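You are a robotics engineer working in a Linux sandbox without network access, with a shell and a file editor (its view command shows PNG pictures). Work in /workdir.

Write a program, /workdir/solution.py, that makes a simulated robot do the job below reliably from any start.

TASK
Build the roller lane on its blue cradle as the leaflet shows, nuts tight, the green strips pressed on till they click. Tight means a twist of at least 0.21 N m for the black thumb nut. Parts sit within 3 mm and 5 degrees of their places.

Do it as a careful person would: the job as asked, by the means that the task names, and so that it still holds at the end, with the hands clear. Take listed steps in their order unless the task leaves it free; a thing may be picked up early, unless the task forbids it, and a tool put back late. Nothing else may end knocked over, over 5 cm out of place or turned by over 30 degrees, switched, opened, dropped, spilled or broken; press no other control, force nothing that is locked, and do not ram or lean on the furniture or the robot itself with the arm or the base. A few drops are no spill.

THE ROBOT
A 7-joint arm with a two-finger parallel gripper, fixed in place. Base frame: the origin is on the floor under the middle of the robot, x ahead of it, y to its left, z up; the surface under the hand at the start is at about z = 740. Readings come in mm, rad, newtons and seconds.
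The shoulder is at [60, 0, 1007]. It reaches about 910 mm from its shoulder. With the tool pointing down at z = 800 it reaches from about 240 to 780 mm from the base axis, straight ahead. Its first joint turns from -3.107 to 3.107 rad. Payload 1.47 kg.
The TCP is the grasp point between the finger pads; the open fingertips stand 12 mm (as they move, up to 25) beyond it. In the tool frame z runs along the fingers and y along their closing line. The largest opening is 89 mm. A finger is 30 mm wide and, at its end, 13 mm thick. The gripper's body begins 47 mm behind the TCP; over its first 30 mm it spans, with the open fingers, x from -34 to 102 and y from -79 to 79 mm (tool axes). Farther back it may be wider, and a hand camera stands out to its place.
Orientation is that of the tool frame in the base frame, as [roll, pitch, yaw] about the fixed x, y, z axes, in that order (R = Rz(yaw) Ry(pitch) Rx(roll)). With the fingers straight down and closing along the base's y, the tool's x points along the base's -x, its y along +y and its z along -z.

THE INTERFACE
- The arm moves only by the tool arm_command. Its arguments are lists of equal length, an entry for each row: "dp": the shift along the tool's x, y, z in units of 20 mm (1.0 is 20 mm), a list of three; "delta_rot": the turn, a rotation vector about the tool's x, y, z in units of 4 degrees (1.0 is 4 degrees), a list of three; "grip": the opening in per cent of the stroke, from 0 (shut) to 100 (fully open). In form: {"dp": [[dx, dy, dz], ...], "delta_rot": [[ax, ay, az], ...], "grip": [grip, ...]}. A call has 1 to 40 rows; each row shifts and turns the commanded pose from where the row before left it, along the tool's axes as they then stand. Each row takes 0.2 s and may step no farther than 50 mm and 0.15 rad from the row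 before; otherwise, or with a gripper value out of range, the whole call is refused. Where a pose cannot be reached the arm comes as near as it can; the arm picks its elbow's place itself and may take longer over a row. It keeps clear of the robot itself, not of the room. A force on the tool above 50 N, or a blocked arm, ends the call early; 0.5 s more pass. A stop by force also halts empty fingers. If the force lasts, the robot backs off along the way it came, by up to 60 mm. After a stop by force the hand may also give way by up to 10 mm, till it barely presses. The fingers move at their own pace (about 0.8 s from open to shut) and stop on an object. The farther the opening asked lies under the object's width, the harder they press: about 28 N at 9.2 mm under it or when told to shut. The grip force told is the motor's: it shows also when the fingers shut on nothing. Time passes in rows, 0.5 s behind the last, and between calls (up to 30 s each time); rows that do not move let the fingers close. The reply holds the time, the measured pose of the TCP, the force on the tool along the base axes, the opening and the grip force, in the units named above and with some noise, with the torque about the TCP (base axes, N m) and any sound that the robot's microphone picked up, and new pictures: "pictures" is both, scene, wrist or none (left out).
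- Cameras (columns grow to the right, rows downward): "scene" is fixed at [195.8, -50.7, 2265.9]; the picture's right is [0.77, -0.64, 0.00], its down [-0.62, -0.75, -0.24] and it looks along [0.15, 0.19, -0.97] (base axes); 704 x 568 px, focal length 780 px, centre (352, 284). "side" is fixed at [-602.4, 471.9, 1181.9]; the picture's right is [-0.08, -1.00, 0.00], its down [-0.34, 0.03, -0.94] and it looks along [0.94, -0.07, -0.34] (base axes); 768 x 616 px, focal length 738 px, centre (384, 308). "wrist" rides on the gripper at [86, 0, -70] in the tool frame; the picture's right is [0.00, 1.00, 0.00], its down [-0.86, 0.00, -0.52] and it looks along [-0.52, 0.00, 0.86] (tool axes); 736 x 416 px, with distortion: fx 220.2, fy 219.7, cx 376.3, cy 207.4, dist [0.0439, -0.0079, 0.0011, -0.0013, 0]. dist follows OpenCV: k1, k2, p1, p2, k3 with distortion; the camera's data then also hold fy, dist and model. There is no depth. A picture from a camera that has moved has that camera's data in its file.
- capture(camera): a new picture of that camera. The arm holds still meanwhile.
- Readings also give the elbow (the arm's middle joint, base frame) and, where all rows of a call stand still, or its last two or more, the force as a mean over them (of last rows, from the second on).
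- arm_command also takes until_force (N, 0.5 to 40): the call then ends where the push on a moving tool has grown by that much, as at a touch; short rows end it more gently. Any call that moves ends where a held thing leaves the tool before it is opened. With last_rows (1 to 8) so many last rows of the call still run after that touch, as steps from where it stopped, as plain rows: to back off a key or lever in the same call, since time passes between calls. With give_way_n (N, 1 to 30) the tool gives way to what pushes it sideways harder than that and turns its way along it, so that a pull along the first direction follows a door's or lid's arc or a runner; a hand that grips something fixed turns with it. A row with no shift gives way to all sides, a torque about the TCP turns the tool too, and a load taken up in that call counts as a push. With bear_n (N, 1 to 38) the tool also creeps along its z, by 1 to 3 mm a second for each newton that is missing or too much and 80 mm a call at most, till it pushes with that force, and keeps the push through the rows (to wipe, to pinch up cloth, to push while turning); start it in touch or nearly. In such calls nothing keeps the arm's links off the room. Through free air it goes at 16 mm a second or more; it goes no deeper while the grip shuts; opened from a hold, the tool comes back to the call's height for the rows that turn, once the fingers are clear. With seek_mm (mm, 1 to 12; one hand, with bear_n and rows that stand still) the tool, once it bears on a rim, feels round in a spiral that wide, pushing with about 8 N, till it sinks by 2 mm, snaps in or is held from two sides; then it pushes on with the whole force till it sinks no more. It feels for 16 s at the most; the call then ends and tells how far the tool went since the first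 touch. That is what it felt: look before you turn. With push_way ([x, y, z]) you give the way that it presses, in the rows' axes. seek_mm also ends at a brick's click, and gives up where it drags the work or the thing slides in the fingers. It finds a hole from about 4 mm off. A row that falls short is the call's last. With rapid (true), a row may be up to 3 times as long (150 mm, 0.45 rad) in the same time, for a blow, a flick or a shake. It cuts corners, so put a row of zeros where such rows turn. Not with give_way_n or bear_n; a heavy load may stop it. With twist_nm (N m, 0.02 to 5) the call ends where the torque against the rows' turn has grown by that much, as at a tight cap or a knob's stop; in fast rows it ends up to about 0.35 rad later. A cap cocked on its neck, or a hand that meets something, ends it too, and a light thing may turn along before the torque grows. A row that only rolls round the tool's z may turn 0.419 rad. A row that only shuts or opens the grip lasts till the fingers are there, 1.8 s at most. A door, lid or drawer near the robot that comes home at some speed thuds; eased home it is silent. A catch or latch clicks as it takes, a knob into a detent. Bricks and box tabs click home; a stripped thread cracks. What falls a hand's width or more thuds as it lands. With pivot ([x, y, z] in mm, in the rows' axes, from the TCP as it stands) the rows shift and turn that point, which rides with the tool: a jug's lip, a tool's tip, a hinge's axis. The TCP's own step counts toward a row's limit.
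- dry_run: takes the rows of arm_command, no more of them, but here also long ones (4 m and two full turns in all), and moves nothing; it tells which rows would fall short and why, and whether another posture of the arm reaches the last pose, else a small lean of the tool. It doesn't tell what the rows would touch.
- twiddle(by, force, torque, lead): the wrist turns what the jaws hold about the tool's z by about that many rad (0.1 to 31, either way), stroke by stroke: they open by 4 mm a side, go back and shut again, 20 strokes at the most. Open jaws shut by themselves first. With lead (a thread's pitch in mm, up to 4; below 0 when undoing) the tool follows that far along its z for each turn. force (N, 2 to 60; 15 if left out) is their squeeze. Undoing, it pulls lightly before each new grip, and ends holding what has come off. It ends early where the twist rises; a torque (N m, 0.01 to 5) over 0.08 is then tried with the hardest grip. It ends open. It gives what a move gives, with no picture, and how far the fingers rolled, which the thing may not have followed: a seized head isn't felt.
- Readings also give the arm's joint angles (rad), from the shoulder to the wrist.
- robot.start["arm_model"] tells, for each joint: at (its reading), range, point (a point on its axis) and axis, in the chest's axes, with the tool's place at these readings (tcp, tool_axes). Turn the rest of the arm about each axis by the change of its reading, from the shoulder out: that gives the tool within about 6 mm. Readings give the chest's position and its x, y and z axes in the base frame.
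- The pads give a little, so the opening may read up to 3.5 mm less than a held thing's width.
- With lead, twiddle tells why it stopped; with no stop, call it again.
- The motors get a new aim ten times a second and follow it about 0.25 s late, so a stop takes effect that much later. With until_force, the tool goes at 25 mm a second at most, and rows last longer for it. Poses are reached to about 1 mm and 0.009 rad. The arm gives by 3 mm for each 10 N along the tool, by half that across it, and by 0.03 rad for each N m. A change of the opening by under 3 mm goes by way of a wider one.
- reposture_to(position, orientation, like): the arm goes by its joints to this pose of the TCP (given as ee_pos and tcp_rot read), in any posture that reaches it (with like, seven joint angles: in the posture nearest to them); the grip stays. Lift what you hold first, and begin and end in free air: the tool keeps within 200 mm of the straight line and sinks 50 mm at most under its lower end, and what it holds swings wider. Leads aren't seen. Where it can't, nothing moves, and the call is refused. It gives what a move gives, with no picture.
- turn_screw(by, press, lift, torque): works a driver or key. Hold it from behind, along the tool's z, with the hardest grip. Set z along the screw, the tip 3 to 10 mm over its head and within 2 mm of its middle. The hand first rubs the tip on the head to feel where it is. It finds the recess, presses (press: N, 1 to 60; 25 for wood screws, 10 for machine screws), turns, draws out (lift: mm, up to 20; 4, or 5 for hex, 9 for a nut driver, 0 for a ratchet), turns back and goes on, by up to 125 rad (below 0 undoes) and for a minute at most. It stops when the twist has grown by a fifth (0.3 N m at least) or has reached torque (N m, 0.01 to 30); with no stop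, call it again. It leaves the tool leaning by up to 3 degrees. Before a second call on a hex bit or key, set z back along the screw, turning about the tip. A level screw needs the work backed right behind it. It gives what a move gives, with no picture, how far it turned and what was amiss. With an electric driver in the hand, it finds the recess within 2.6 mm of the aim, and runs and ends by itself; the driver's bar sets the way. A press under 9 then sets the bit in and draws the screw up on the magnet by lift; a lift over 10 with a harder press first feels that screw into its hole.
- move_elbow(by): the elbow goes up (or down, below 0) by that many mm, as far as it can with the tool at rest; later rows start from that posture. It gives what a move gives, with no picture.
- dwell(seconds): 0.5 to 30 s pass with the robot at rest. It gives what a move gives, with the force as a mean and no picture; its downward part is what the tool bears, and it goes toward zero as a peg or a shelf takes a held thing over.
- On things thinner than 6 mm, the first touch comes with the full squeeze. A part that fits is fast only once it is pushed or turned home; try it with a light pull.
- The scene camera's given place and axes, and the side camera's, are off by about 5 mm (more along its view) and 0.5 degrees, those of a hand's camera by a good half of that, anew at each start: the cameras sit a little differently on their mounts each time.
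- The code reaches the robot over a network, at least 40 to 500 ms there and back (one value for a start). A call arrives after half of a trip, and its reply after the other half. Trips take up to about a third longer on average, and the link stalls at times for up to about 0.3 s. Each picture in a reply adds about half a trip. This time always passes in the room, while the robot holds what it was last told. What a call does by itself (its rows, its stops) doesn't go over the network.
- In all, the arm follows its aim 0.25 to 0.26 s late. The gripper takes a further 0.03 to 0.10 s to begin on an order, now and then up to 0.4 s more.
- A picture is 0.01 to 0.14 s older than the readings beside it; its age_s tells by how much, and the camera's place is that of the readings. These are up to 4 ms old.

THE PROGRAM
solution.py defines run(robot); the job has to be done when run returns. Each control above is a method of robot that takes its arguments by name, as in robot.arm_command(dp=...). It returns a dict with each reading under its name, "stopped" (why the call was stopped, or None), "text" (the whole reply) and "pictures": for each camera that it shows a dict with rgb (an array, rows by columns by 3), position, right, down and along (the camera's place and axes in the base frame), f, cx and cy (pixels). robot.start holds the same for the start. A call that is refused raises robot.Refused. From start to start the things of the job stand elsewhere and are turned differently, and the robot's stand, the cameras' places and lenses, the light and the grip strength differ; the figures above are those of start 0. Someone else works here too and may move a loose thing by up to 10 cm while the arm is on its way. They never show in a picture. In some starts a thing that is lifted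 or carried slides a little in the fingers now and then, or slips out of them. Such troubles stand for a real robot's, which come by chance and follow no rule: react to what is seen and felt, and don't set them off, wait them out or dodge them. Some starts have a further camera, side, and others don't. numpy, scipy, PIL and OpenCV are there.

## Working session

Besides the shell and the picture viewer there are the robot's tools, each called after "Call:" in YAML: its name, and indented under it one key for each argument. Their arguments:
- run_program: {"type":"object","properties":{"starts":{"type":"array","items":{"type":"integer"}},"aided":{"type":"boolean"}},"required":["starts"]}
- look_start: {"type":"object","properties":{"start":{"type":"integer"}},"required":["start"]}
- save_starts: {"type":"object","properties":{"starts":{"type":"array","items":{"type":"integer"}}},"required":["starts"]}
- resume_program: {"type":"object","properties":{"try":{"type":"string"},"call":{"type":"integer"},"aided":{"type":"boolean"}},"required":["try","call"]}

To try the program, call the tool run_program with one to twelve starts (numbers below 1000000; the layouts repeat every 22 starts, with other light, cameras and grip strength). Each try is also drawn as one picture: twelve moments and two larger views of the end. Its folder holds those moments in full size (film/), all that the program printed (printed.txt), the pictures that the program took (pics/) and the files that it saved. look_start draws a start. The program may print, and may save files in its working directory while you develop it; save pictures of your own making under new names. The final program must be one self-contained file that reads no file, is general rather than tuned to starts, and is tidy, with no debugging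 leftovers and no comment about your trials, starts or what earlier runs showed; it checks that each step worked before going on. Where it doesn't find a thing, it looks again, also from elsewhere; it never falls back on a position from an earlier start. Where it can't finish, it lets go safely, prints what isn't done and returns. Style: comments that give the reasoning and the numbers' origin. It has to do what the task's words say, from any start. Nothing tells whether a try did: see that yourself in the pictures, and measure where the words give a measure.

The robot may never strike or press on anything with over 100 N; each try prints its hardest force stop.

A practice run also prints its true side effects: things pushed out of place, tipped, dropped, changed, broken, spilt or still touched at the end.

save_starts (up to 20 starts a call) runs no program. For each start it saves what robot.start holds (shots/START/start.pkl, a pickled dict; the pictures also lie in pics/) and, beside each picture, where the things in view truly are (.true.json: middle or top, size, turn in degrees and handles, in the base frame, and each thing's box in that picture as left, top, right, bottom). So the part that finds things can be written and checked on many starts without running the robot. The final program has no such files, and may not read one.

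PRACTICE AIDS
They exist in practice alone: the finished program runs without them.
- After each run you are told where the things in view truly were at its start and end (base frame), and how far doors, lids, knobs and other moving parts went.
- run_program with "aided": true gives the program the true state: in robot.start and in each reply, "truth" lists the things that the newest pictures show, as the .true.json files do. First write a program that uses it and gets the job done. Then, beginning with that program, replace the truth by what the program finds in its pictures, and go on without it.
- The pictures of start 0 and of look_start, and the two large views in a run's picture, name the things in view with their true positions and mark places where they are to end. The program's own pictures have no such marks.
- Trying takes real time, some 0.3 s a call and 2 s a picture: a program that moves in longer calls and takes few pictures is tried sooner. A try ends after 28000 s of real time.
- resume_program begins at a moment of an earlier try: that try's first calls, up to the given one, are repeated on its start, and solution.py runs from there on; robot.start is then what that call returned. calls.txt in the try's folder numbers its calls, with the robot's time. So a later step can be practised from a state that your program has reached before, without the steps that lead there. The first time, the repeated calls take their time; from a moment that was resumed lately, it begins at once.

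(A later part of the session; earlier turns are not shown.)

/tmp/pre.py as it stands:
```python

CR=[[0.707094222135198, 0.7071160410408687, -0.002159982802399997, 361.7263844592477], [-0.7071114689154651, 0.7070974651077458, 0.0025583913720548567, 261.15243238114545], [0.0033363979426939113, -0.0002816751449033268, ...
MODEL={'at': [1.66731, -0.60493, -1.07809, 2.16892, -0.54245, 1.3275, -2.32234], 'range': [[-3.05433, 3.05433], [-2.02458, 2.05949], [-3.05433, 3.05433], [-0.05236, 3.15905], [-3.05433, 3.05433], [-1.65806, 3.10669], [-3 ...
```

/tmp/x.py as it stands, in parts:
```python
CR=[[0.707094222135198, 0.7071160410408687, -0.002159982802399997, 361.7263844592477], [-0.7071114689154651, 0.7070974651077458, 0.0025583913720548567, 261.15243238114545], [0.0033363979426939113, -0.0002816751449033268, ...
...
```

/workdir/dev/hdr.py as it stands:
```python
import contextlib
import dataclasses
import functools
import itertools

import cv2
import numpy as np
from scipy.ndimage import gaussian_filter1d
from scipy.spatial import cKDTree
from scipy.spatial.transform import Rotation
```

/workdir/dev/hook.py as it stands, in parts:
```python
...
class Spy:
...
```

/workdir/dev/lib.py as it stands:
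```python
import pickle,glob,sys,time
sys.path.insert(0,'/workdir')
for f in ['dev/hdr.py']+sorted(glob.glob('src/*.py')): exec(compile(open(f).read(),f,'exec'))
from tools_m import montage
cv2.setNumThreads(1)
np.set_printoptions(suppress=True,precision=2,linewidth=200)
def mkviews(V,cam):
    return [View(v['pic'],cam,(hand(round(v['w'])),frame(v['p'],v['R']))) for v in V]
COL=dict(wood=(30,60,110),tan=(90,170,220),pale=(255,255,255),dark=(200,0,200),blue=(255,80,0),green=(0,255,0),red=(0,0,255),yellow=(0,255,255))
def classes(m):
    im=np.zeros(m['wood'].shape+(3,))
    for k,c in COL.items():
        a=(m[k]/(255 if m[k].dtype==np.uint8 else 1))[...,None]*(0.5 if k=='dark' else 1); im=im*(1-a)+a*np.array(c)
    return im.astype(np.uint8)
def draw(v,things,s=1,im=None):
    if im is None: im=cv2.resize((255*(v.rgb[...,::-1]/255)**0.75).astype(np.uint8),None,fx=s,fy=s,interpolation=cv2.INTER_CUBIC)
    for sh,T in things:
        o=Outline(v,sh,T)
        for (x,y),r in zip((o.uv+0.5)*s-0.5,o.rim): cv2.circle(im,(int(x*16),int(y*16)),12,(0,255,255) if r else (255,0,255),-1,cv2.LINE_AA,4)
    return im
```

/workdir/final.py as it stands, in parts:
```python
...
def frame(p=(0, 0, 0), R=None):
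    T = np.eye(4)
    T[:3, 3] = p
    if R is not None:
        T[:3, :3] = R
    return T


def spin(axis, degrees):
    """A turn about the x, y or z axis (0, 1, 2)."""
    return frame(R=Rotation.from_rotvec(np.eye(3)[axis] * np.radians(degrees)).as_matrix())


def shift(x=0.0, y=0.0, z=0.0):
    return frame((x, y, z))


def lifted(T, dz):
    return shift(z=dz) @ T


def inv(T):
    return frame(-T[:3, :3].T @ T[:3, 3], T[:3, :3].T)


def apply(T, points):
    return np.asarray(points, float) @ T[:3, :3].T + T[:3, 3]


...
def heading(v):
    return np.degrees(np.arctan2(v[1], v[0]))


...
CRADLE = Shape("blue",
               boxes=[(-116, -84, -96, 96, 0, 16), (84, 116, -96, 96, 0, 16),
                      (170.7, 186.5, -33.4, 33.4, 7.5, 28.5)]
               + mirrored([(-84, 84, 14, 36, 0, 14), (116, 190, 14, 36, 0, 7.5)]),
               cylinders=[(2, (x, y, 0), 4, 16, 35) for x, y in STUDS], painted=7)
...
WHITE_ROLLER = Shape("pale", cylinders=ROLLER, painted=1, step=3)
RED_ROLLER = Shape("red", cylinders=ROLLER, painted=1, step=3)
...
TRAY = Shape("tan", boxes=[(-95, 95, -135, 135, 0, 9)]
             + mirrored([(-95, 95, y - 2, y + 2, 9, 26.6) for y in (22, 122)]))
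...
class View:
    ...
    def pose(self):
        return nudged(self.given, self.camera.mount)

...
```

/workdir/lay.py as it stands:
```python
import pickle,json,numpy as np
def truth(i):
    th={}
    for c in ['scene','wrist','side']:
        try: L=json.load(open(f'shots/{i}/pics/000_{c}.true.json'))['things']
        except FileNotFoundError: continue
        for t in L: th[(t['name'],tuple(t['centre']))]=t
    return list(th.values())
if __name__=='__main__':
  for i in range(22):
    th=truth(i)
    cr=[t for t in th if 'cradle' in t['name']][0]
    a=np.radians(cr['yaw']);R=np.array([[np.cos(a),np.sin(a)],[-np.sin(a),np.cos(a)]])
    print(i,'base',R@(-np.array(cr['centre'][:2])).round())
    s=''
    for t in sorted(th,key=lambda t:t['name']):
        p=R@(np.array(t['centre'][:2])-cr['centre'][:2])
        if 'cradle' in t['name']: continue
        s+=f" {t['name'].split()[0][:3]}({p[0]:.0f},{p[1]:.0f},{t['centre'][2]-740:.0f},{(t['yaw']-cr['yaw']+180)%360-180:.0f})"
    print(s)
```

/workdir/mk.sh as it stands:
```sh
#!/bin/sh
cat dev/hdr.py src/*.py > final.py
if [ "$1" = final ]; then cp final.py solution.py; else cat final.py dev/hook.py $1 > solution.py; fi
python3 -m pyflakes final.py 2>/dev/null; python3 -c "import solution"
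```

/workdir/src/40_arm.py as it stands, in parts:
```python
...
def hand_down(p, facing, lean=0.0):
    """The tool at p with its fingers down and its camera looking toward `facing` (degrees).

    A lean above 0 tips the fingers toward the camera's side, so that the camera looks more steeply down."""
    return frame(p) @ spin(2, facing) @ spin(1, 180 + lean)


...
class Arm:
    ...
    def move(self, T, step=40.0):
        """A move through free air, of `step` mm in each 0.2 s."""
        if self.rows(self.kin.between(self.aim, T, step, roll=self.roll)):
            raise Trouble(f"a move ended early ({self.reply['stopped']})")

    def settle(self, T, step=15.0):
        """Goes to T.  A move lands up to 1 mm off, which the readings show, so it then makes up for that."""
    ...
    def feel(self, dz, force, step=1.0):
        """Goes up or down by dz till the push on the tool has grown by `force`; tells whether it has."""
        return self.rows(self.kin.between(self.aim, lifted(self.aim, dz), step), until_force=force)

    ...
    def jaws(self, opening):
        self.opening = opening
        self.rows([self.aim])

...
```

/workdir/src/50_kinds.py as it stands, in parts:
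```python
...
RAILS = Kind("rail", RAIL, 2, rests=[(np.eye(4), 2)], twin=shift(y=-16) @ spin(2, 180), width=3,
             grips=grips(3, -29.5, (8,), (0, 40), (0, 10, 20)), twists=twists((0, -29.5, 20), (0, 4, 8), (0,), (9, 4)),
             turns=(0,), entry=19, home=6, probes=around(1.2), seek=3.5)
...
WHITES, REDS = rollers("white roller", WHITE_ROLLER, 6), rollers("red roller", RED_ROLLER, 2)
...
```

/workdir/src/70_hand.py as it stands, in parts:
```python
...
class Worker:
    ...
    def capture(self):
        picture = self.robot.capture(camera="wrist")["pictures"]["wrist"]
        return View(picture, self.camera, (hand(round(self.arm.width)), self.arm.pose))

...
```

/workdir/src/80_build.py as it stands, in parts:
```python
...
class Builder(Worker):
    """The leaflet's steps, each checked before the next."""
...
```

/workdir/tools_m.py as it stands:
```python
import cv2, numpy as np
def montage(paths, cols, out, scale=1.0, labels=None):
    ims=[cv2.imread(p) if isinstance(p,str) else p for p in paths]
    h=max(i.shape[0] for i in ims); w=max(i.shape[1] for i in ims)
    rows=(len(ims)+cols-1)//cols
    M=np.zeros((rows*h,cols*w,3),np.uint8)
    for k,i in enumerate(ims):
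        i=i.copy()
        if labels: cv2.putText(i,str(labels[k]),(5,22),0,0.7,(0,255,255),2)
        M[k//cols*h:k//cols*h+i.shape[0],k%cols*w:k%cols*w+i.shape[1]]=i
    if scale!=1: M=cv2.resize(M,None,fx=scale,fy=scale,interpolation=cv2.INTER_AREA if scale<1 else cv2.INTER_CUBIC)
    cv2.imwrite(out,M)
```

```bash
            way = [T for P, Q in zip(stops, stops[1:]) for T in self.kin.between(P, Q, 15, 4, self.arm.roll)]
            if all(bench.room(s, T @ D, self.held, margin) >= margin for T in way[::-4] + way for s, D in bodies) \
                    and all(self.kin.solve(T) is not None for T in way[::-8]):
                for T in stops + [goal]:
                    if distance(T, self.arm.aim) > 0.2 or angle_between(T, self.arm.aim) > 0.1:
                        self.arm.move(T, 25 if self.held else 40)
                return
        raise Trouble("there is no clear way")

    def capture(self):
        picture = self.robot.capture(camera="wrist")["pictures"]["wrist"]
        return View(picture, self.camera, (hand(round(self.arm.width)), self.arm.pose))

    def look(self, point, facing, away, side=0.0, leans=(0, 15, 30, 45, -15, -30)):
        """A view, as a list, of the point from `away` mm; empty if the arm gets to no such place."""
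        for lean in leans:
            # The fingers fill the picture's lower part, so the point is put 12 degrees over its middle.
            T = hand_down(point, facing, lean) @ frame(away * np.array([0.33, 0, -0.94]) + (0, side, 0) - CAMERA_AT)
            if self.kin.reaches(T) and self.bench.room(hand(round(self.arm.width)), T, most=20) >= 20:
                with contextlib.suppress(Trouble):
                    self.travel(T)
                    return [self.capture()]
        return []

    def toward_robot(self, point):
        return self.kin.bearing(point) + 180

    def look_about(self, point, away):
        """Views of the point from three places in a triangle, so that any edge is seen from two sides."""
        facing = self.toward_robot(point)
        for away in (away, away + 50):
            views = (self.look(point, facing, away, 0, leans=(38, -22, 50))
                     + self.look(point, facing, away, -0.35 * away) + self.look(point, facing, away, 0.35 * away))
            if len(views) > 1:
                return views
        raise Trouble("the camera does not get there")

    # -- finding things

    def spot_cradle(self, views, near):
        """The cradle's pose if the views show it within 300 mm of that frame, else None."""
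        for _, T in Plan(views, near, (-300, 300), (-300, 300)).candidates(CRADLE, np.eye(4), 10, 360, 1):
            T = fit(CRADLE, T, views, LEVEL)
            if match(CRADLE, T, views)[0] > 0.5:
                return T
        return None

    def find_cradle(self):
        """Seeks the cradle in the start's pictures, else from a ring of places, and takes a look at it."""
        start, kin = self.robot.start, self.kin
        views = [View(picture, Camera(), (hand(round(start["width"])), pose_of(start)) if name == "wrist" else None)
                 for name, picture in start["pictures"].items()]
        # Nothing is known yet of what stands on the bench; the leaflet, 264 mm high, is the tallest thing.
        self.arm.move(lifted(self.arm.aim, max(1, BENCH + 310 - self.arm.aim[2, 3])))
        self.arm.jaws(0)
        self.bench.site = shift(*self.arm.aim[:2, 3], BENCH)
        for bearing in (None, 0, 45, -45, 90):
            if bearing is not None:
                point = apply(shift(*kin.shoulder[:2], BENCH) @ spin(2, bearing), (450, 0, 0))
                views = self.look(point, bearing + 180, 380, leans=(15, 30))
            plan = Plan(views, shift(*kin.shoulder[:2], BENCH), (-400, 800), (-800, 800), 5.0)
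            for _, guess in plan.candidates(CRADLE, np.eye(4), 10, 360, 1) if views else ():
                above = self.look(guess[:3, 3], self.toward_robot(guess[:3, 3]), 380, leans=(15, 30, 0))
                T = self.spot_cradle(above, guess) if above else None
                if T is not None:
                    return T
        raise Trouble("the cradle was not found")

    def track_cradle(self, views):
        """The cradle stands loose: it creeps as parts go on, and someone may move it.  What is on it goes along."""
        bench, cradle = self.bench, self.cradle
        T, agreement = bench.follow(cradle, views, 4)
        if agreement < 0.4:
            views = self.look_about(cradle.middle, 290)
            T, agreement = bench.follow(cradle, views, 10)
            T = T if agreement >= 0.4 else self.spot_cradle(views, cradle.pose)
        if T is None:
            raise Trouble("the cradle was not found")
        motion = T @ inv(cradle.pose)
        for thing in bench.things:
            if thing.fitted:
                thing.pose = motion @ thing.pose

    def overview(self):
        """Views of the whole bench from high up, which keeps the hand over the leaflet."""
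        views = []
        for x, y in ((-380, 0), (-380, 210), (0, 190), (380, 210), (380, 0), (0, 0)):
            point = apply(self.bench.site, (x, y, 0))
            for nearer in (0, 80, 160):
                aim = point + nearer * unit((self.kin.shoulder - point) * (1, 1, 0))
                view = self.look(aim, self.toward_robot(aim), 375, leans=(18, 30, 0))
                views += view
                if view:
                    break
        return views

    def survey(self):
        """Finds the cradle, sets the hand camera right by it, and finds all the other things."""
        bench, cradle = self.bench, self.find_cradle()
        bench.site = cradle if apply(inv(cradle), self.kin.shoulder)[1] < 0 else cradle @ spin(2, 180)
        self.arm.repose()
        views = self.overview()
        # Seen from all round, an error of the camera's mount shows apart from the cradle's own place.
        point = apply(cradle, (20, 0, 16))
        for turn, lean in ((-125, 0), (-65, 25), (0, -10), (65, 25), (125, 0)):
            views += self.look(point, self.toward_robot(point) + turn, 215, leans=(lean, 10))
        cradle = fit(CRADLE, fit(CRADLE, cradle, views, LEVEL), views, LEVEL, reach=5, calibrate=True)
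        if min(match(CRADLE, cradle, [view])[0] for view in views[-5:]) < 0.5:
            self.camera.mount = np.zeros(6)
            raise Trouble("the cradle did not stay in its place")
        self.cradle = Thing(CRADLES, cradle, fitted=True)
        bench.things.append(self.cradle)
        bench.discover(views, *SITE)
        bench.chart(views)

    def search(self, near=None):
        """Looks for what is missing: about the place where it was last known, then all over the bench."""
        bench = self.bench
        self.arm.jaws(0)
        for point in ([] if near is None else [near]) + [None]:
            views = self.overview() if point is None else self.look_about(np.r_[point[:2], BENCH], 270)
            area = SITE if point is None else [(c - 300, c + 300) for c in apply(inv(bench.site), point)[:2]]
            for anywhere in (False, True):
                bench.discover(views, *area, anywhere)
                if not any(bench.missing(kind) for kind in SOUGHT if kind.grips):
                    return

    def lose(self, thing, why):
        """Forgets where a thing was and seeks it; the step then starts afresh."""
        self.bench.things.remove(thing)
        self.search(thing.middle)
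        raise Trouble(f"the {thing.kind.name} {why}")

    # -- picking up

    def plan(self, thing, goals):
        """The best grasp with which the thing can be taken from where it lies to one of the goals, or None."""
        kind, bench, kin = thing.kind, self.bench, self.kin
        near = [(shape, inv(T)) for shape, T in bench.shapes(thing) if gap(shape, T, kind.shape, thing.pose, 45) < 45]

        def room(opening, T):
            return min(bench.room(hand(opening), lifted(T, dz), thing) for dz in (0, 12, 30))

        @functools.lru_cache(maxsize=None)
        def goal_for(i):
            grip = kind.grips[i][1]
            for goal in sorted(goals, key=lambda goal: abs(kin.roll(goal @ grip)) // 45):
                T = goal @ grip
                if T[2, 2] < -0.6 and kin.reaches(T) and room(round(kind.width + 6), T) > 0.5:
                    return goal
            return None

        options = []
        for (i, (cost, grip)), (extra, twist, play) in itertools.product(enumerate(kind.grips), kind.twists):
            tool = thing.pose @ twist @ grip
            if tool[2, 2] < -0.6:                      # at most 53 degrees from upright
                options.append((cost + extra + abs(kin.roll(tool)) / 100, i, tool, round(kind.width + 2 * play)))
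        best = None
        for cost, i, tool, opening in sorted(options, key=lambda o: o[0]):
            if best and cost >= best.cost:
                break
            # The quick tests come first.
            if bottom(hand(opening), tool) < BENCH + 0.5 \
                    or any(shape.gap(apply(D @ tool, fingers(opening)), 1) < 0.5 for shape, D in near) \
                    or goal_for(i) is None or not kin.reaches(lifted(tool, 75)) or not kin.reaches(tool):
                continue
            spare = min(room(opening, tool), bench.room(hand(round(kind.width)), tool, thing))
            cost += 2 * max(3.5 - spare, 0)
            if spare > 0.5 and (not best or cost < best.cost) and gap(hand(opening), tool, kind.shape, thing.pose) > 0.5:
                best = Grasp(cost, tool, kind.grips[i][1], opening, goal_for(i))
        return best

    def hover(self, thing, grasp):
        """How far over the grasp the open fingers are clear of the thing's top."""
        return apply(thing.pose, thing.kind.shape.hull)[:, 2].max() + 10 - bottom(hand(grasp.opening), grasp.tool)

    def approach(self, thing, goals):
        """Measures the thing anew and brings the open hand over it.  Tells the grasp, if there is one."""
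        arm, bench, kind = self.arm, self.bench, thing.kind
        arm.jaws(round(kind.width + 12))
        views = self.look_about(thing.middle, 175 + 0.3 * kind.shape.radius)
        arm.repose()
        pose, agreement = bench.measure(thing, views)
        if agreement < 0.35:
            self.lose(thing, "was not where it had been")
        thing.pose = pose
        if bench.recheck(views, thing.middle):
            self.search(thing.middle)
        grasp = self.plan(thing, goals)
        if grasp is None:
            return None
        arm.jaws(grasp.opening)
        self.travel(lifted(grasp.tool, self.hover(thing, grasp)))
        # Someone may have moved it while the hand was on its way.
        views.append(self.capture())
        seen, agreement = bench.follow(thing, views[-1:], 15)
        if agreement < 0.25 or distance(seen, pose) > 5 or angle_between(seen, pose) > 5:
            self.lose(thing, "was not under the hand")
        thing.pose = bench.measure(thing, views, 4)[0]
        grasp.tool = thing.pose @ inv(pose) @ grasp.tool
        return grasp

    def pick(self, thing, goals):
        """Takes the thing up so that it can go to one of the goals, and tells which; None if no grasp allows that."""
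        arm, kind, grasp = self.arm, thing.kind, self.approach(thing, goals)
        if grasp is None:
            return None
        rise = self.hover(thing, grasp)
        arm.settle(lifted(grasp.tool, rise - 6))
        if arm.feel(6 - rise, 6, 2.5) and arm.pose[2, 3] > grasp.tool[2, 3] + 2.5:
            arm.move(lifted(arm.aim, rise), 10)
            raise Trouble(f"the fingers met something on the way down to the {kind.name}")
        arm.jaws(0)
        # The pads centre the part and square it to them; along them it stays as it lay.
        slack = (inv(grasp.tool) @ arm.pose)[:3, 3]
        self.held, self.grip, self.origin = thing, grasp.grip @ shift(slack[0], 0, slack[2]), thing.pose
        self.check_hold()
        # Straight out of its holder or notch.  No part weighs over 3 N, so one that pulls back is fast.
        if arm.feel(45 if kind is STOPS else 20, 9, 5) and self.holds():
            thing.fast = True
            self.let_go()
            raise Trouble(f"the {kind.name} is held fast")
        self.check_hold()
        return grasp.goal

    def holds(self):
        # The pads give, so the opening reads up to 3.5 mm less than the part's width.
        return max(self.held.kind.width - 4, 1.5) < self.arm.width < self.held.kind.width + 2.5

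    def check_hold(self):
        self.held.pose = self.arm.pose @ inv(self.grip)
        if not self.holds():
            raise Trouble(f"the {self.held.kind.name} is not in the fingers")

    def carry(self, goal, height):
        """Brings the held part over its goal, and sees there how it sits in the fingers by now."""
        self.travel(lifted(goal, height) @ self.grip)
        self.check_hold()
        view = self.capture()
        slide = slide_in_fingers(self.held.kind.shape, self.held.pose, self.arm.pose @ shift(z=17), view)
        if np.linalg.norm(slide[:3, 3]) > 1.6 or angle_between(slide, np.eye(4)) > 2.5:        # less is noise
            self.grip = self.grip @ shift(z=17) @ inv(slide) @ shift(z=-17)
        return view

    def let_go(self):
        """Opens just enough to free the part, and draws the fingers up."""
        thing, self.held = self.held, None
        thing.pose = self.arm.pose @ inv(self.grip)
        self.arm.jaws(round(thing.kind.width + 6))
        self.arm.move(lifted(self.arm.aim, 30), 8)

    def put_down(self, goal):
        """Sets the held part down by feel."""
        height = 35 if self.held.kind is STOPS else 20                     # clear of its holder or of a notch
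        self.carry(goal, height)
        self.arm.settle(lifted(goal, height - 4) @ self.grip)
        self.arm.feel(-height - 2, 4, 2)
        self.check_hold()
        self.let_go()

    def put_by(self, thing):
        """Moves a thing to a free spot near the robot."""
        for rest, _ in thing.kind.rests[:2 if thing.kind is NUTS else 1]:    # a nut on its head is laid down first
            goal = self.pick(thing, self.bench.free_spots(thing, rest, self.cradle.pose, self.kin.shoulder))
            if goal is not None:
                return self.put_down(goal)
        raise Trouble(f"there is no grasp for the {thing.kind.name}")

    def empty_hand(self):
        """After a mishap: puts a part back where it was taken from, or seeks the one that was lost."""
        thing = self.held
        if thing is not None and self.holds():
            self.put_down(self.origin)
        elif thing is not None:
            self.let_go()
            self.bench.things.remove(thing)
            self.search(thing.middle)
E
cat > src/80_build.py <<'E'


# ---------------------------------------------------------------- building the lane

THREAD_PITCH = 1.25            # M8; a nut sinks by this much in a turn
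TIGHT = 0.3                    # N m: the 0.21 that is asked, and room for the torque reading's noise
TRIES = 8                      # for each part


def sits(thing, seat, slack=0.0):
    """Whether the thing is in its seat, or at most `slack` over it, by a little less than the task allows."""
    off = inv(seat) @ thing.pose
    axis = 2 if thing.kind is NUTS else 0              # a nut or a roller may stand at any turn about its own axis
    aligned = off[axis, axis] if len(thing.kind.turns) == 1 else abs(off[axis, axis])
    return np.linalg.norm(off[:2, 3]) < 2.7 and -2.7 < off[2, 3] < slack + 2.7 and aligned > np.cos(np.radians(4.5)) \
        and (off[2, 2] > 0.99 or thing.kind in (WHITES, REDS))


class Builder(Worker):
    """The leaflet's steps, each checked before the next."""

    def __init__(self, robot):
        super().__init__(robot)
        self.parts = [None] * len(STEPS)               # the thing that each step has built in

    def seat(self, step):
        return self.cradle.pose @ STEPS[step][1]

    def clear_lane(self):
        """Puts by whatever would be in the way of the lane, or could hardly be got at beside it."""
        bench = self.bench
        for thing in bench.loose():
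            if thing.kind is RAILS or thing not in bench.things \
                    or gap(thing.kind.shape, thing.pose, LANE, self.cradle.pose, 45) >= 45:
                continue
            turn = [kind for kind, _ in STEPS].index(thing.kind)
            ghosts = [Thing(STEPS[step][0], self.seat(step)) for step in range(turn)]
            in_the_way = any(gap(thing.kind.shape, thing.pose, t.kind.shape, t.pose) < 5 for t in ghosts)
            bench.things += ghosts
            grasp = None if in_the_way else self.plan(thing, [thing.pose])
            del bench.things[-len(ghosts):]
            if grasp is None or grasp.cost > 4:
                self.put_by(thing)

    def insert(self, seat):
        """Lowers the held part into its seat by feel; where it is caught, tries a little to the side."""
        arm, thing, kind = self.arm, self.held, self.held.kind
        agreement, share = self.bench.match(self.cradle, [self.carry(seat, kind.entry + 14)])
        if share > 0.25 and agreement < 0.25:
            raise Trouble("the cradle is not where it was")

        def height():
            self.check_hold()
            return thing.pose[2, 3] - seat[2, 3]

        for x, y in kind.probes:
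            arm.settle(lifted(seat @ shift(x, y), kind.entry + 3) @ self.grip, 6)
            arm.feel(-kind.entry - 9, 10 if kind is STRIPS else 5)
            if kind.seek and kind.home < height() < kind.entry + 4:
                arm.seek(kind.seek)
                arm.feel(-max(height(), 0) - 4, 7)
            if kind is STRIPS:
                # One that has clicked also holds against a light pull; one that has not comes up with it.
                thing.fast = height() < kind.home and ("snap" in str(arm.reply.get("heard")) or arm.feel(6, 5))
                if thing.fast:
                    return
            elif height() < kind.home:
                return
            arm.move(lifted(arm.aim, kind.entry + 3 - height()), 6)
        raise Trouble(f"the {kind.name} does not go into its seat")

    def roll(self, degrees, sink=0.0, **how):
        """Turns the tool about its own axis, in rows just under the 0.419 rad that are allowed."""
        n = int(abs(degrees) / 23) + 1
        return self.arm.rows([self.arm.aim @ shift(z=sink * k / n) @ spin(2, degrees * k / n)
                              for k in range(1, n + 1)], **how)

    def tighten(self, nut):
        """Runs the nut down in long strokes with a light grip, then twists it tight."""
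        arm = self.arm
        top = nut.pose[:3, 3] + 58.5 * UP              # the pads then cover the head and no more
        T = hand_down(top, self.toward_robot(top))
        arm.jaws(39)
        self.travel(lifted(T, 25))
        arm.settle(lifted(T, 15))
        if arm.feel(-15, 6, 2.5):
            arm.move(lifted(T, 25), 8)
            raise Trouble("the fingers met something on the way down to the nut")
        for _ in range(9):                             # 7.4 mm of thread are 7.4 strokes of 290 degrees
            self.roll(-145 - arm.roll)
            # Asked 3.5 mm under the head's width, the pads slip on it before the thread can come to harm.
            arm.jaws(26.5)
            seated = self.roll(290, THREAD_PITCH * 290 / 360, twist_nm=0.1)
            arm.jaws(39)
            if seated:
                break
        self.roll(-60 - arm.roll)
        for _ in range(3):
            arm.note(self.robot.twiddle(by=20, force=15, torque=TIGHT, lead=THREAD_PITCH))
            arm.aim, arm.opening = arm.pose, arm.width
            nut.fast = "torque asked" in str(arm.reply["stopped"])
            if nut.fast:
                break
        arm.move(lifted(arm.aim, 30), 8)

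    def inspect(self, thing, step):
        """Looks how the thing sits at its seat."""
        bench, kind = self.bench, thing.kind
        # It is sought first in the seat itself, turned the way it went in.
        turn = min(kind.turns, key=lambda turn: angle_between(self.seat(step) @ spin(2, turn), thing.pose))
        thing.pose = self.seat(step) @ spin(2, turn)
        for away in (170, 220):
            views = self.look_about(thing.middle, away + 0.3 * kind.shape.radius)
            if kind in (RAILS, NUTS):
                self.track_cradle(views)
            thing.pose, agreement = bench.measure(thing, views)
            if agreement > 0.3 and sits(thing, self.seat(step)):
                return
        if agreement < 0.4:
            self.lose(thing, "is not in its seat")
        raise Trouble(f"the {kind.name} does not sit right")

    def bring(self, step):
        """Fetches a part for the step, and leaves it in its seat."""
        kind, seat = STEPS[step][0], self.seat(step)
        parts = sorted(self.bench.loose(kind), key=lambda t: np.linalg.norm(t.middle - seat[:3, 3]))
        if not parts:
            raise Trouble(f"no {kind.name} was found")
        seats = [seat @ spin(2, turn) for turn in kind.turns]
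        # A part that lies on the lane must go first.  Else one with a plain grasp does, which frees the others.
        if gap(kind.shape, parts[0].pose, LANE, self.cradle.pose) > 0:
            grasps = [self.plan(t, seats) for t in parts]
            parts = [parts[np.argmin([max(g.cost, 2) if g else np.inf for g in grasps])]]
        thing = parts[0]
        goal = self.pick(thing, seats)
        if goal is None:
            self.put_by(thing)
            raise Trouble(f"the {kind.name} had to be laid down and taken anew")
        self.insert(goal)
        self.let_go()
        # The seat has centred it, but only the touch has told its height.
        thing.pose = lifted(goal, max(thing.pose[2, 3] - goal[2, 3], 7 if kind is NUTS else 0))
        return thing

    def install(self, step):
        """One try at a step."""
        bench, kind = self.bench, STEPS[step][0]
        if bench.missing(kind):
            self.search()
        if kind is RAILS:
            self.clear_lane()
        # After a mishap the part may be in place already, or the nut on its thread.
        there = [t for t in bench.loose(kind)
                 if sits(t, self.seat(step), 8 if kind is NUTS else 0) and (t.fast or kind is not STRIPS)]
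        thing = there[0] if there else self.bring(step)
        if kind is NUTS:
            self.tighten(thing)
        self.inspect(thing, step)
        if kind is NUTS and not thing.fast:
            raise Trouble("the nut does not get tight")
        thing.fitted, self.parts[step] = True, thing

    def persist(self, what, action, *arguments):
        """Tries an action till it works, setting things right in between; tells whether it has worked."""
        for attempt in range(TRIES):
            try:
                self.empty_hand()
                if attempt and self.cradle:
                    self.track_cradle(self.look_about(self.cradle.middle, 230))
                action(*arguments)
                return True
            except (Trouble, self.robot.Refused) as trouble:
                print(f"{what}: {trouble}.")
        return False

    def build(self):
        if self.persist("Survey", self.survey):
            for step, (kind, _) in enumerate(STEPS):
                if not self.persist(f"Part {step + 1} ({kind.name})", self.install, step):
                    return

    def withdraw(self):
        """Leaves the hand empty and well over the bench."""
        with contextlib.suppress(Trouble, self.robot.Refused):
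            if self.held and self.holds():
                self.put_down(self.origin)
        with contextlib.suppress(Trouble, self.robot.Refused):
            if self.held:
                self.arm.feel(BENCH - self.held.pose[2, 3], 4, 4)
                self.let_go()
            self.arm.move(lifted(self.arm.aim, max(1, BENCH + 200 - self.arm.aim[2, 3])))


def run(robot):
    builder = Builder(robot)
    builder.build()
    builder.withdraw()
    undone = [f"{step + 1} ({kind.name})" for step, (kind, _) in enumerate(STEPS) if not builder.parts[step]]
    print("Not done: parts " + ", ".join(undone) + "." if undone else "The lane is built.")
E
python3 - <<'E'
def sub(f,a,b):
    s=open(f).read(); assert s.count(a)==1,(f,a,s.count(a)); open(f,'w').write(s.replace(a,b))
sub('/workdir/src/40_arm.py','''def hand_down(p''','''@functools.lru_cache(maxsize=None)
def fingers(width):
    """Points on the last 40 mm of the fingers."""
    skin = hand(width).skin
    return skin[skin[:, 2] > tip_depth(width) - 40]


def hand_down(p''')
sub('/workdir/src/50_kinds.py','entry=9, probes','entry=9, home=7, probes')
f='/workdir/dev/hook.py'
sub(f,'''def _m(self,r,dt,kind,T,views,but=None,**k):
    if but is not None: say('  measure',kind.name,rel(r[0]),f'm{r[1]:.2f} moved {distance(T,r[0]):.1f}',vs_truth(kind,r[0]))
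after(Bench,'measure',_m)''','''def _m(tag):
    def f(self,r,dt,thing,views,*a,**k):
        if thing in self.things: say('  '+tag,len(views),thing.kind.name,rel(r[0]),f'm{r[1]:.2f} moved {distance(thing.pose,r[0]):.1f}',vs_truth(thing.kind,r[0]))
    return f
after(Bench,'measure',_m('measure')); after(Bench,'follow',_m('follow'))
after(Bench,'match',lambda s,r,dt,t,v: t.kind is CRADLES and say(f'  cradle match {r[0]:.2f} share {r[1]:.2f}'))
after(Arm,'seek',lambda s,r,dt,*a: say('  seek',rel(s.pose@inv(B.grip)),s.reply['stopped'][:50] if s.reply['stopped'] else None))
KINDS={k.name:k for k in SOUGHT+[CRADLES,HOLDERS]}
def dump(s,step):
    say(f'==== STEP {step+1}',STEPS[step][0].name)
    b=s.bench; pickle.dump(dict(things=[(t.kind.name,t.pose,t.fitted,t.fast) for t in b.things],parts=[b.things.index(t) if t else None for t in s.parts],site=b.site,inland=b.inland,mount=s.camera.mount,votes=s.camera.votes,level=s.camera.level,model=SPY.start['arm_model'],step=step,aim=s.arm.aim),open(f'state_{SPY.n+N0}.pkl','wb'))
def restore(s,f):
    d=pickle.load(open(f,'rb')); b=s.bench; b.things=[Thing(KINDS[n],*r) for n,*r in d['things']]; s.parts=[None if i is None else b.things[i] for i in d['parts']]
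    b.site,b.inland,s.camera.mount,s.camera.votes,s.camera.level=[d[k] for k in('site','inland','mount','votes','level')]; b.plan=Plan([],b.site,*SITE,cell=5.0); s.cradle=b.things[0]; return d
N0=0
before(Builder,'install',dump)''')
sub(f,"'dir',D[:3,2].round(2).tolist(),r.opening,","'dir',D[:3,2].round(2).tolist(),r.opening,f'cost {r.cost:.1f}',")
sub(f,"OFF={'rail'","OFF={'cradle':shift(x=37,z=17.5),'rail'")
sub(f,"""ft{t['foot_top_z']}" if""","""" if""")
E
cat > dev/p1.py <<'E'
import sys
exec(open('dev/lib.py').read())
from lay import truth
OFF={'rail':(RAILS,shift(y=-8,z=17)),'strip':(STRIPS,shift(z=11)),'stop':(STOPS,spin(2,90)@shift(z=33)),'nut':(NUTS,shift(z=22)),'white':(WHITES,shift()),'red':(REDS,shift())}
class R: pass
for i in map(int,sys.argv[1:]):
    r=R(); r.start=pickle.load(open(f'shots/{i}/start.pkl','rb')); w=Builder(r); th=truth(i); b=w.bench
    cr=[t for t in th if 'cradle' in t['name']][0]; C=frame(cr['centre'])@spin(2,cr['yaw'])@shift(x=-37,z=-17); b.site=C
    w.cradle=Thing(CRADLES,C,True); b.things.append(w.cradle)
    for t in th:
        for k,(kind,off) in OFF.items():
            if k in t['name']: b.things.append(Thing(kind,frame(t['centre'])@spin(2,t['yaw'])@inv(off)))
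    if i not in (6,7,14,15,16,19): b.things.append(Thing(TRAYS,C@shift(-295,65)))
    out=''; t0=time.time()
    def put_by(t):
        global out
        g=w.plan(t,[C@shift(0,-200,11)@spin(2,90+s) for s in (0,180)])
        out+=f' clear {t.kind.name}{apply(inv(C),t.middle).round()}:{g and round(g.cost,1)};'; b.things.remove(t)
    w.put_by=put_by; w.clear_lane()
    for kind,place in STEPS:
        seat=C@place; parts=sorted(b.loose(kind),key=lambda t:np.linalg.norm(t.middle-seat[:3,3]))
        if not parts: b.things.append(Thing(kind,seat,True)); continue
        G=[w.plan(t,[seat@spin(2,a) for a in kind.turns]) for t in parts]; k=np.argmin([max(g.cost,2) if g else np.inf for g in G]); t,g=parts[k],G[k]
        if g is None:
            g=w.plan(t,[C@shift(0,200)@spin(2,s)@kind.rests[0][0] for s in (0,90,180,270)]); out+=f' STAGE {kind.name}{apply(inv(C),t.middle).round()}'
        if g is None: out+=' NONE'
        else:
            D=inv(t.pose)@g.tool
            if D[2,2]>-0.999 or abs(D[0,3])>1: out+=f' {kind.name[:3]}{apply(inv(C),t.middle).round()} x{apply(D,[0,0,25])[0]:.0f} p{np.degrees(np.arcsin(D[0,2])):.0f} r{np.degrees(np.arcsin(D[1,2])):.0f} o{g.opening} c{g.cost:.1f};'
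        t.pose=seat; t.fitted=True
    print(i,f'{time.time()-t0:.0f}s',out,flush=True)
E
./mk.sh; export OMP_NUM_THREADS=1 OPENBLAS_NUM_THREADS=1; (python3 dev/p1.py 0 1 2 3 4 5 6 7 8 9 10 > /tmp/p1a & python3 dev/p1.py 11 12 13 14 15 16 17 18 19 20 21 > /tmp/p1b; wait); cat /tmp/p1a /tmp/p1b
```

```text
0 19s  clear white roller[-157.   -1.   11.]:1.3; whi[-323.  -88.   11.] x14 p-42 r-15 o42 c19.6;
1 8s  clear white roller[-158.   13.   11.]:2.4; whi[-318.  158.   20.] x28 p0 r-0 o28 c4.9;
2 17s  clear white roller[-162.  -24.   11.]:0.2; rai[ 72. 268.  17.] x-0 p-0 r-8 o21 c2.5; whi[-440.  171.   11.] x0 p-30 r0 o34 c3.4; red[-334.  231.   11.] x14 p30 r-0 o28 c5.9;
3 9s  whi[-169.   16.   11.] x28 p0 r0 o34 c1.8; whi[-391.  -93.   11.] x28 p-0 r0 o34 c2.1;
4 52s  clear white roller[-165.   -2.   11.]:1.1; whi[-435.  -58.   11.] x14 p0 r0 o34 c1.4; whi[-307.  261.   11.] x0 p-20 r-0 o34 c2.1; red[-448.  100.   11.] x0 p-30 r0 o34 c3.4; STAGE white roller[-273.   20.   20.] whi[-273.   20.   20.] x-28 p30 r-7 o28 c14.3; red[-426.  213.   11.] x-0 p39 r-18 o50 c16.0;
5 11s  clear red roller[-241.  -94.   11.]:16.2; clear red roller[-189.  119.   11.]:None; thu[241.   8.  22.] x-0 p-5 r-9 o46 c1.1; whi[-392.  -93.   11.] x-28 p-0 r0 o34 c1.8; whi[-405.  158.   17.] x0 p-10 r0 o34 c2.0;
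6 51s  rai[-150.  243.   17.] x0 p-0 r-4 o21 c1.6; whi[-459.  166.   11.] x-0 p18 r12 o42 c9.9;
7 12s  whi[-348.  240.   11.] x-14 p10 r-0 o34 c2.3; gui[337.  91.  11.] x-30 p-0 r0 o26 c2.2;
8 8s  clear white roller[-163.  -10.   11.]:3.0; whi[-420.    5.   11.] x28 p-0 r0 o28 c3.1;
9 40s  clear white roller[-177.   47.   11.]:14.4; thu[282. 243.  22.] x0 p10 r-0 o46 c1.0; whi[-448.  163.   11.] x0 p-20 r-0 o34 c2.1; whi[-464.  102.   11.] x-0 p20 r-0 o34 c2.5; whi[-297.  231.   11.] x-14 p20 r-8 o28 c7.5;
10 10s  clear white roller[-207.  -99.   11.]:5.2; clear red roller[-163.   56.   11.]:None; whi[-325.  117.   20.] x-28 p0 r-0 o28 c3.5;
11 79s  clear white roller[-143.  -11.   11.]:2.8; whi[-414.  182.   11.] x-14 p10 r-8 o34 c10.2; STAGE white roller[-370.   74.   20.] whi[-370.   74.   20.] x-27 p44 r9 o42 c16.5; gui[381. 206.  11.] x0 p10 r-0 o26 c1.4;
12 77s  whi[-189.   -6.   18.] x0 p-10 r-0 o34 c1.6; whi[-412.  -81.   11.] x14 p0 r-0 o34 c1.4; whi[-309.  258.   11.] x-0 p8 r10 o42 c8.9; whi[-407.  154.   11.] x27 p-8 r10 o42 c12.5; end[278. 199.  42.] x20 p0 r0 o30 c1.7;
13 7s  clear white roller[-155.  -57.   11.]:3.0; whi[-289. -106.   11.] x-14 p0 r-0 o34 c1.4;
14 26s  whi[-457.  110.   11.] x0 p0 r8 o34 c3.9; red[-315.  233.   11.] x0 p-10 r0 o34 c1.7;
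15 10s  clear white roller[-210.  -89.   11.]:2.7; whi[-281.  291.   11.] x-0 p10 r-0 o34 c1.3; whi[-453.  110.   11.] x14 p0 r-0 o34 c1.1; whi[-366.  255.   11.] x0 p-20 r0 o34 c2.4;
16 9s  whi[-198.  214.   11.] x-14 p-0 r0 o34 c1.0; whi[-285.   13.   22.] x14 p-0 r0 o34 c1.1;
17 17s  clear white roller[-223.  -31.   20.]:8.5; thu[275. 305.  22.] x-0 p-9 r5 o46 c1.0; whi[-280.  231.   11.] x14 p0 r-0 o28 c2.9;
18 10s  clear white roller[-180.  -27.   11.]:13.0; whi[-423.  123.   11.] x14 p-0 r0 o34 c1.1;
19 44s  clear white roller[-152.  -53.   11.]:0.2; whi[-360.  149.   22.] x-0 p10 r-0 o34 c1.3; whi[-462.  112.   11.] x0 p-18 r12 o42 c9.9; gui[449. 118.  11.] x-0 p-10 r0 o26 c1.5; end[289. 165.  42.] x20 p0 r-0 o30 c1.5;
20 16s  clear white roller[-145.  -60.   11.]:6.2; whi[-406.   66.   17.] x14 p-0 r0 o34 c1.4; whi[-416.  -46.   11.] x28 p-0 r0 o28 c6.3; red[-249.  -21.   20.] x14 p-0 r0 o34 c2.2;
21 9s  clear white roller[-195.  -84.   11.]:5.5; clear red roller[-172.   52.   11.]:5.1; whi[-404.  -36.   18.] x-14 p0 r0 o34 c1.6; whi[-232.  230.   11.] x28 p0 r0 o28 c3.5;
```

```bash
cd /workdir && cat > dev/p2.py <<'E'
import sys
exec(open('dev/lib.py').read())
from lay import truth
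OFF={'rail':(RAILS,shift(y=-8,z=17)),'white':(WHITES,shift()),'red':(REDS,shift())}
ims=[]
for i in map(int,sys.argv[1:]):
    th=truth(i); cr=[t for t in th if 'cradle' in t['name']][0]; C=frame(cr['centre'])@spin(2,cr['yaw'])@shift(x=-37,z=-17)
    L=[(CRADLE,np.eye(4),(255,80,0)),(TRAY,shift(-295,65),(90,170,220))]
    for t in th:
        for k,(kind,off) in OFF.items():
            if k in t['name']: L.append((kind.shape,inv(C)@frame(t['centre'])@spin(2,t['yaw'])@inv(off),(0,0,255) if k=='red' else (255,255,255)))
    im=np.zeros((480,470,3),np.uint8)
    for sh,T,c in L:
        for co in sh.corners:
            p=apply(T,co); uv=np.c_[p[:,0]+530,320-p[:,1]]
            cv2.polylines(im,[cv2.convexHull((uv*16).astype(np.int32))],True,c,1,cv2.LINE_AA,4)
        if sh in (WHITE_ROLLER,RED_ROLLER): cv2.putText(im,f'{T[2,3]:.0f}',(int(T[0,3]+522),int(324-T[1,3])),0,0.35,(0,255,0))
    cv2.putText(im,str(i),(5,20),0,0.7,(0,255,255)); ims.append(im)
cv2.imwrite('/tmp/a.png',np.vstack([np.hstack(ims[k:k+3]) for k in range(0,len(ims),3)]))
E
python3 dev/p2.py 0 4 5 9 10 11 12 18 20
```

```text
(no output)
```

View /tmp/a.png

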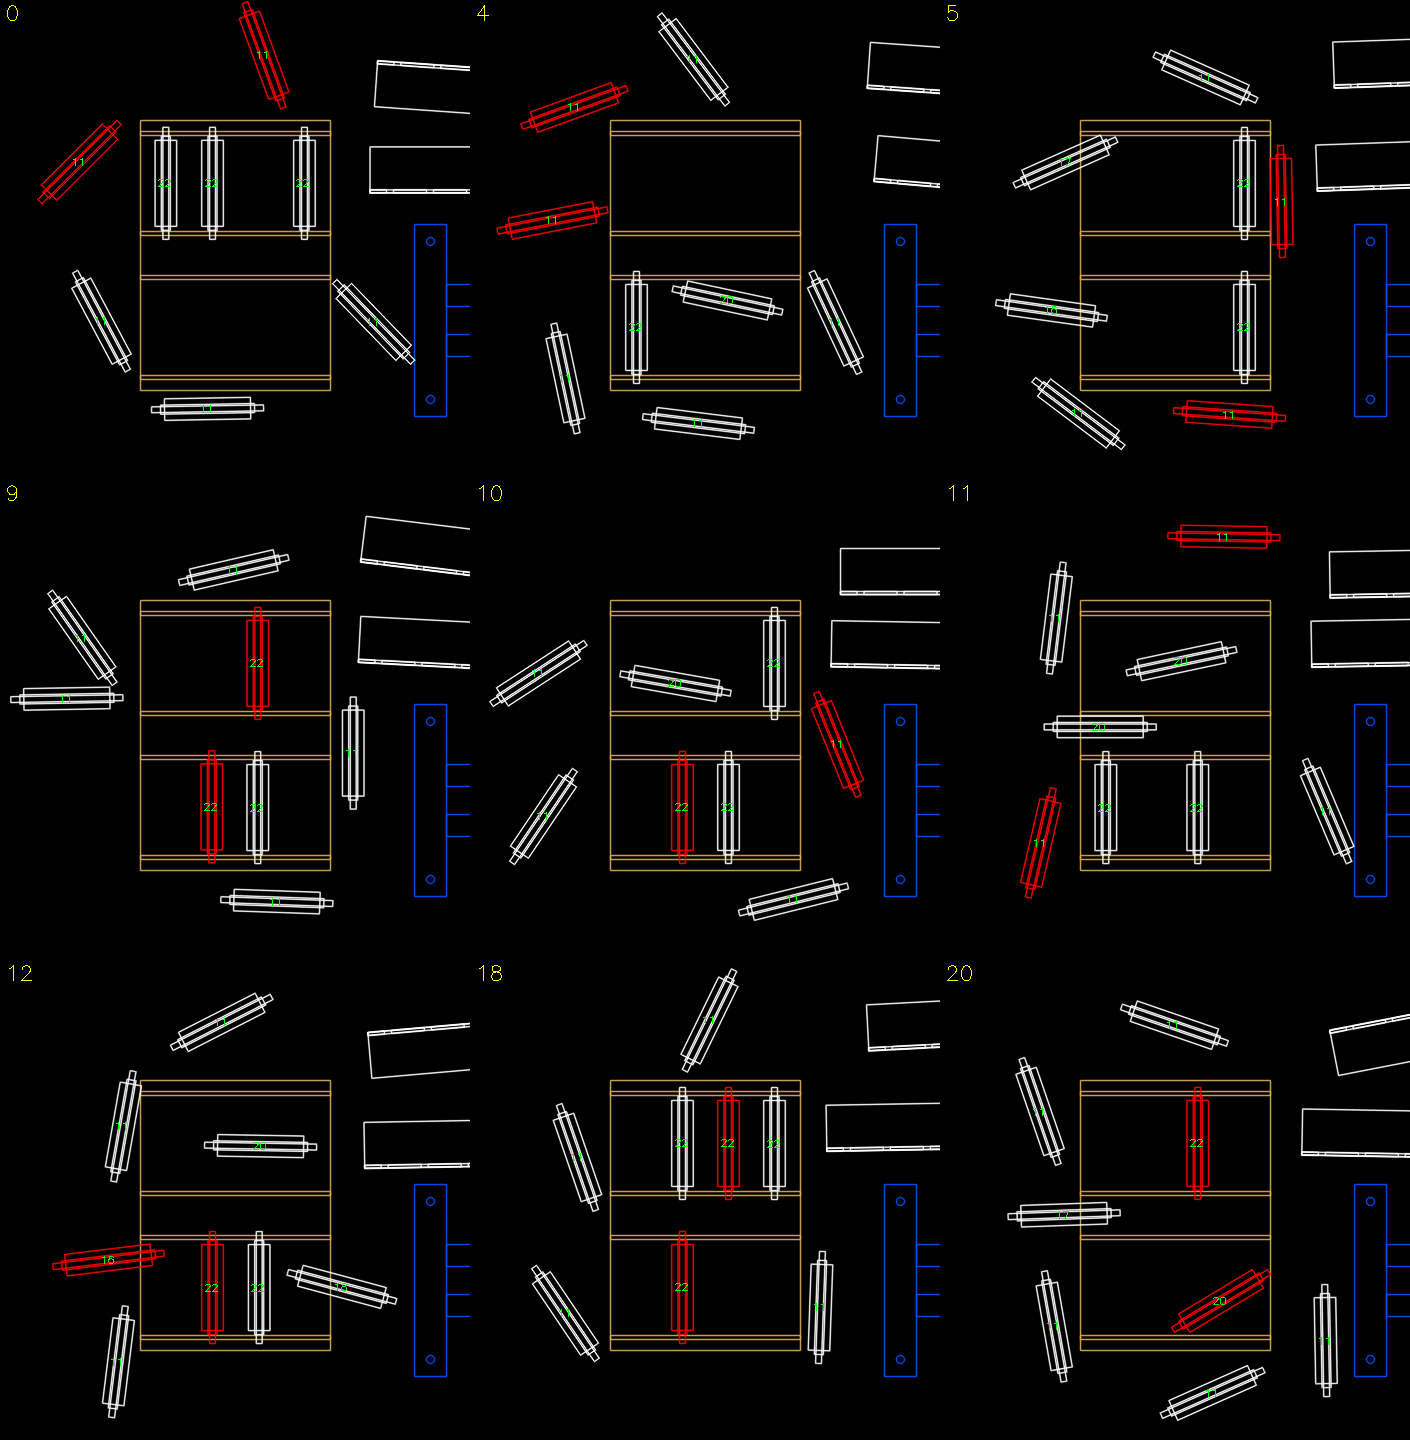

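```bash
cd /workdir && cat > dev/x3.py <<'E'

def run(robot):
    global SPY,B
    SPY=Spy(robot)
    b=B=Builder(SPY); arm=b.arm; C=np.array(CR); b.bench.site=C; arm.opening=0
    arm.feel(-20,3); arm.jaws(30); T0=arm.pose.copy(); T0[2,3]=751
    T0=hand_down(T0[:3,3],heading(T0[:3,1])-90)
    for d,x,roll in [(4,0,0),(3,0,0),(2,0,0),(1,0,0),(0,0,0),(3,0,12),(2,0,12),(7,40,0),(7,47,0),(7,52,0),(3,47,0)]:
        T=T0@spin(0,roll)@shift(x,0,d-25.2)
        arm.settle(lifted(T,3),6); arm.move(T); arm.jaws(0); w=arm.width; dd=(inv(T0@spin(0,roll))@arm.pose)[2,3]+25.2
        arm.move(lifted(T,8),4); w2=arm.width; r=SPY.capture(camera='wrist'); t=[t for t in r['truth'] if 'roller' in t['name']]; t=min(t,key=lambda t:np.linalg.norm(t['centre']-T0[:3,3]))
        print(d,x,roll,'real d',round(dd,1),'w',w,w2,t['centre'],t['foot_top_z'],arm.reply['gripper_force'])
        arm.move(T,4); arm.jaws(30)
    arm.move(lifted(arm.aim,40))
E
cat /tmp/pre.py dev/x3.py > /tmp/x.py; ./mk.sh /tmp/x.py
```

```text
(no output)
```

Call:
resume_program:
  try: "012_start3"
  call: 63
  aided: true

```text
start 3: the program ran to its end; ended at 251 s after 105 calls; force stops 0; side effects: none; picture: runs/015_start3/film.png
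truly, at the start (base frame, mm): blue lane cradle middle [387.0, 235.0, 757.0], turned -45.0 degrees; slotted rail middle [481.0, 336.0, 757.0], turned 137.0 degrees; slotted rail middle [517.0, 421.0, 757.0], turned -45.0 degrees; white roller middle [163.0, 449.0, 762.0], turned 45.0 degrees; white roller middle [19.0, 472.0, 751.0], turned 130.0 degrees; white roller middle [253.0, 392.0, 751.0], turned -116.0 degrees; white roller middle [344.0, 642.0, 751.0], turned 94.0 degrees; red brake roller middle [33.0, 576.0, 751.0], turned 126.0 degrees; white roller middle [196.0, 416.0, 762.0], turned 45.0 degrees; white roller middle [104.0, 640.0, 751.0], turned -35.0 degrees; red brake roller middle [319.0, 516.0, 760.0], turned -41.0 degrees; yellow end stop middle [679.0, 187.0, 782.0], turned -37.0 degrees; green guide strip middle [716.0, 138.0, 751.0], turned -132.0 degrees; green guide strip middle [734.0, 27.0, 751.0], turned 49.0 degrees; black thumb nut middle [729.0, -76.0, 762.0], turned 104.0 degrees; black thumb nut middle [697.0, 285.0, 762.0], turned 31.0 degrees
truly, at the end (base frame, mm): blue lane cradle middle [387.0, 235.0, 757.0], turned -45.0 degrees; slotted rail middle [481.0, 336.0, 757.0], turned 137.0 degrees; slotted rail middle [517.0, 421.0, 757.0], turned -45.0 degrees; white roller middle [163.0, 449.0, 762.0], turned 45.0 degrees; white roller middle [19.0, 472.0, 751.0], turned 130.0 degrees; white roller middle [508.0, 34.0, 751.0], turned 165.0 degrees; white roller middle [344.0, 642.0, 751.0], turned 94.0 degrees; red brake roller middle [33.0, 576.0, 751.0], turned 126.0 degrees; white roller middle [196.0, 417.0, 762.0], turned 45.0 degrees; white roller middle [104.0, 640.0, 751.0], turned -35.0 degrees; red brake roller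 middle [318.0, 516.0, 760.0], turned -41.0 degrees; yellow end stop middle [679.0, 187.0, 782.0], turned -37.0 degrees; green guide strip middle [716.0, 138.0, 751.0], turned -132.0 degrees; green guide strip middle [734.0, 27.0, 751.0], turned 49.0 degrees; black thumb nut middle [729.0, -76.0, 762.0], turned 104.0 degrees; black thumb nut middle [697.0, 285.0, 762.0], turned 31.0 degrees
141 #1 p0   feel empty stopped [264.6 -58.4  28.8] y30.2 p-0.0 r-0.3
4 0 0 real d 4.0 w 21.5 21.5 [509.0, 34.0, 759.0] [746.0, 771.0] 27.4
3 0 0 real d 3.3 w 21.7 21.7 [508.0, 33.0, 758.0] [746.0, 771.0] 27.3
2 0 0 real d 2.0 w 21.3 21.3 [509.0, 34.0, 759.0] [747.0, 771.0] 27.8
1 0 0 real d 1.5 w 21.9 21.9 [508.0, 34.0, 758.0] [746.0, 771.0] 28.0
0 0 0 real d 0.6 w 21.8 21.8 [507.0, 35.0, 759.0] [747.0, 772.0] 27.5
3 0 12 real d 3.4 w 21.4 21.4 [508.0, 34.0, 759.0] [746.0, 771.0] 27.6
2 0 12 real d 3.1 w 22.1 22.1 [507.0, 34.0, 759.0] [747.0, 771.0] 27.6
7 40 0 real d 6.6 w 21.9 21.7 [507.0, 33.0, 758.0] [746.0, 771.0] 28.1
7 47 0 real d 6.2 w 21.7 21.7 [508.0, 33.0, 758.0] [745.0, 770.0] 28.4
7 52 0 real d 7.6 w 22.0 22.0 [508.0, 33.0, 759.0] [747.0, 771.0] 28.1
3 47 0 real d 3.1 w 22.2 22.2 [508.0, 33.0, 759.0] [747.0, 771.0] 27.6
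```

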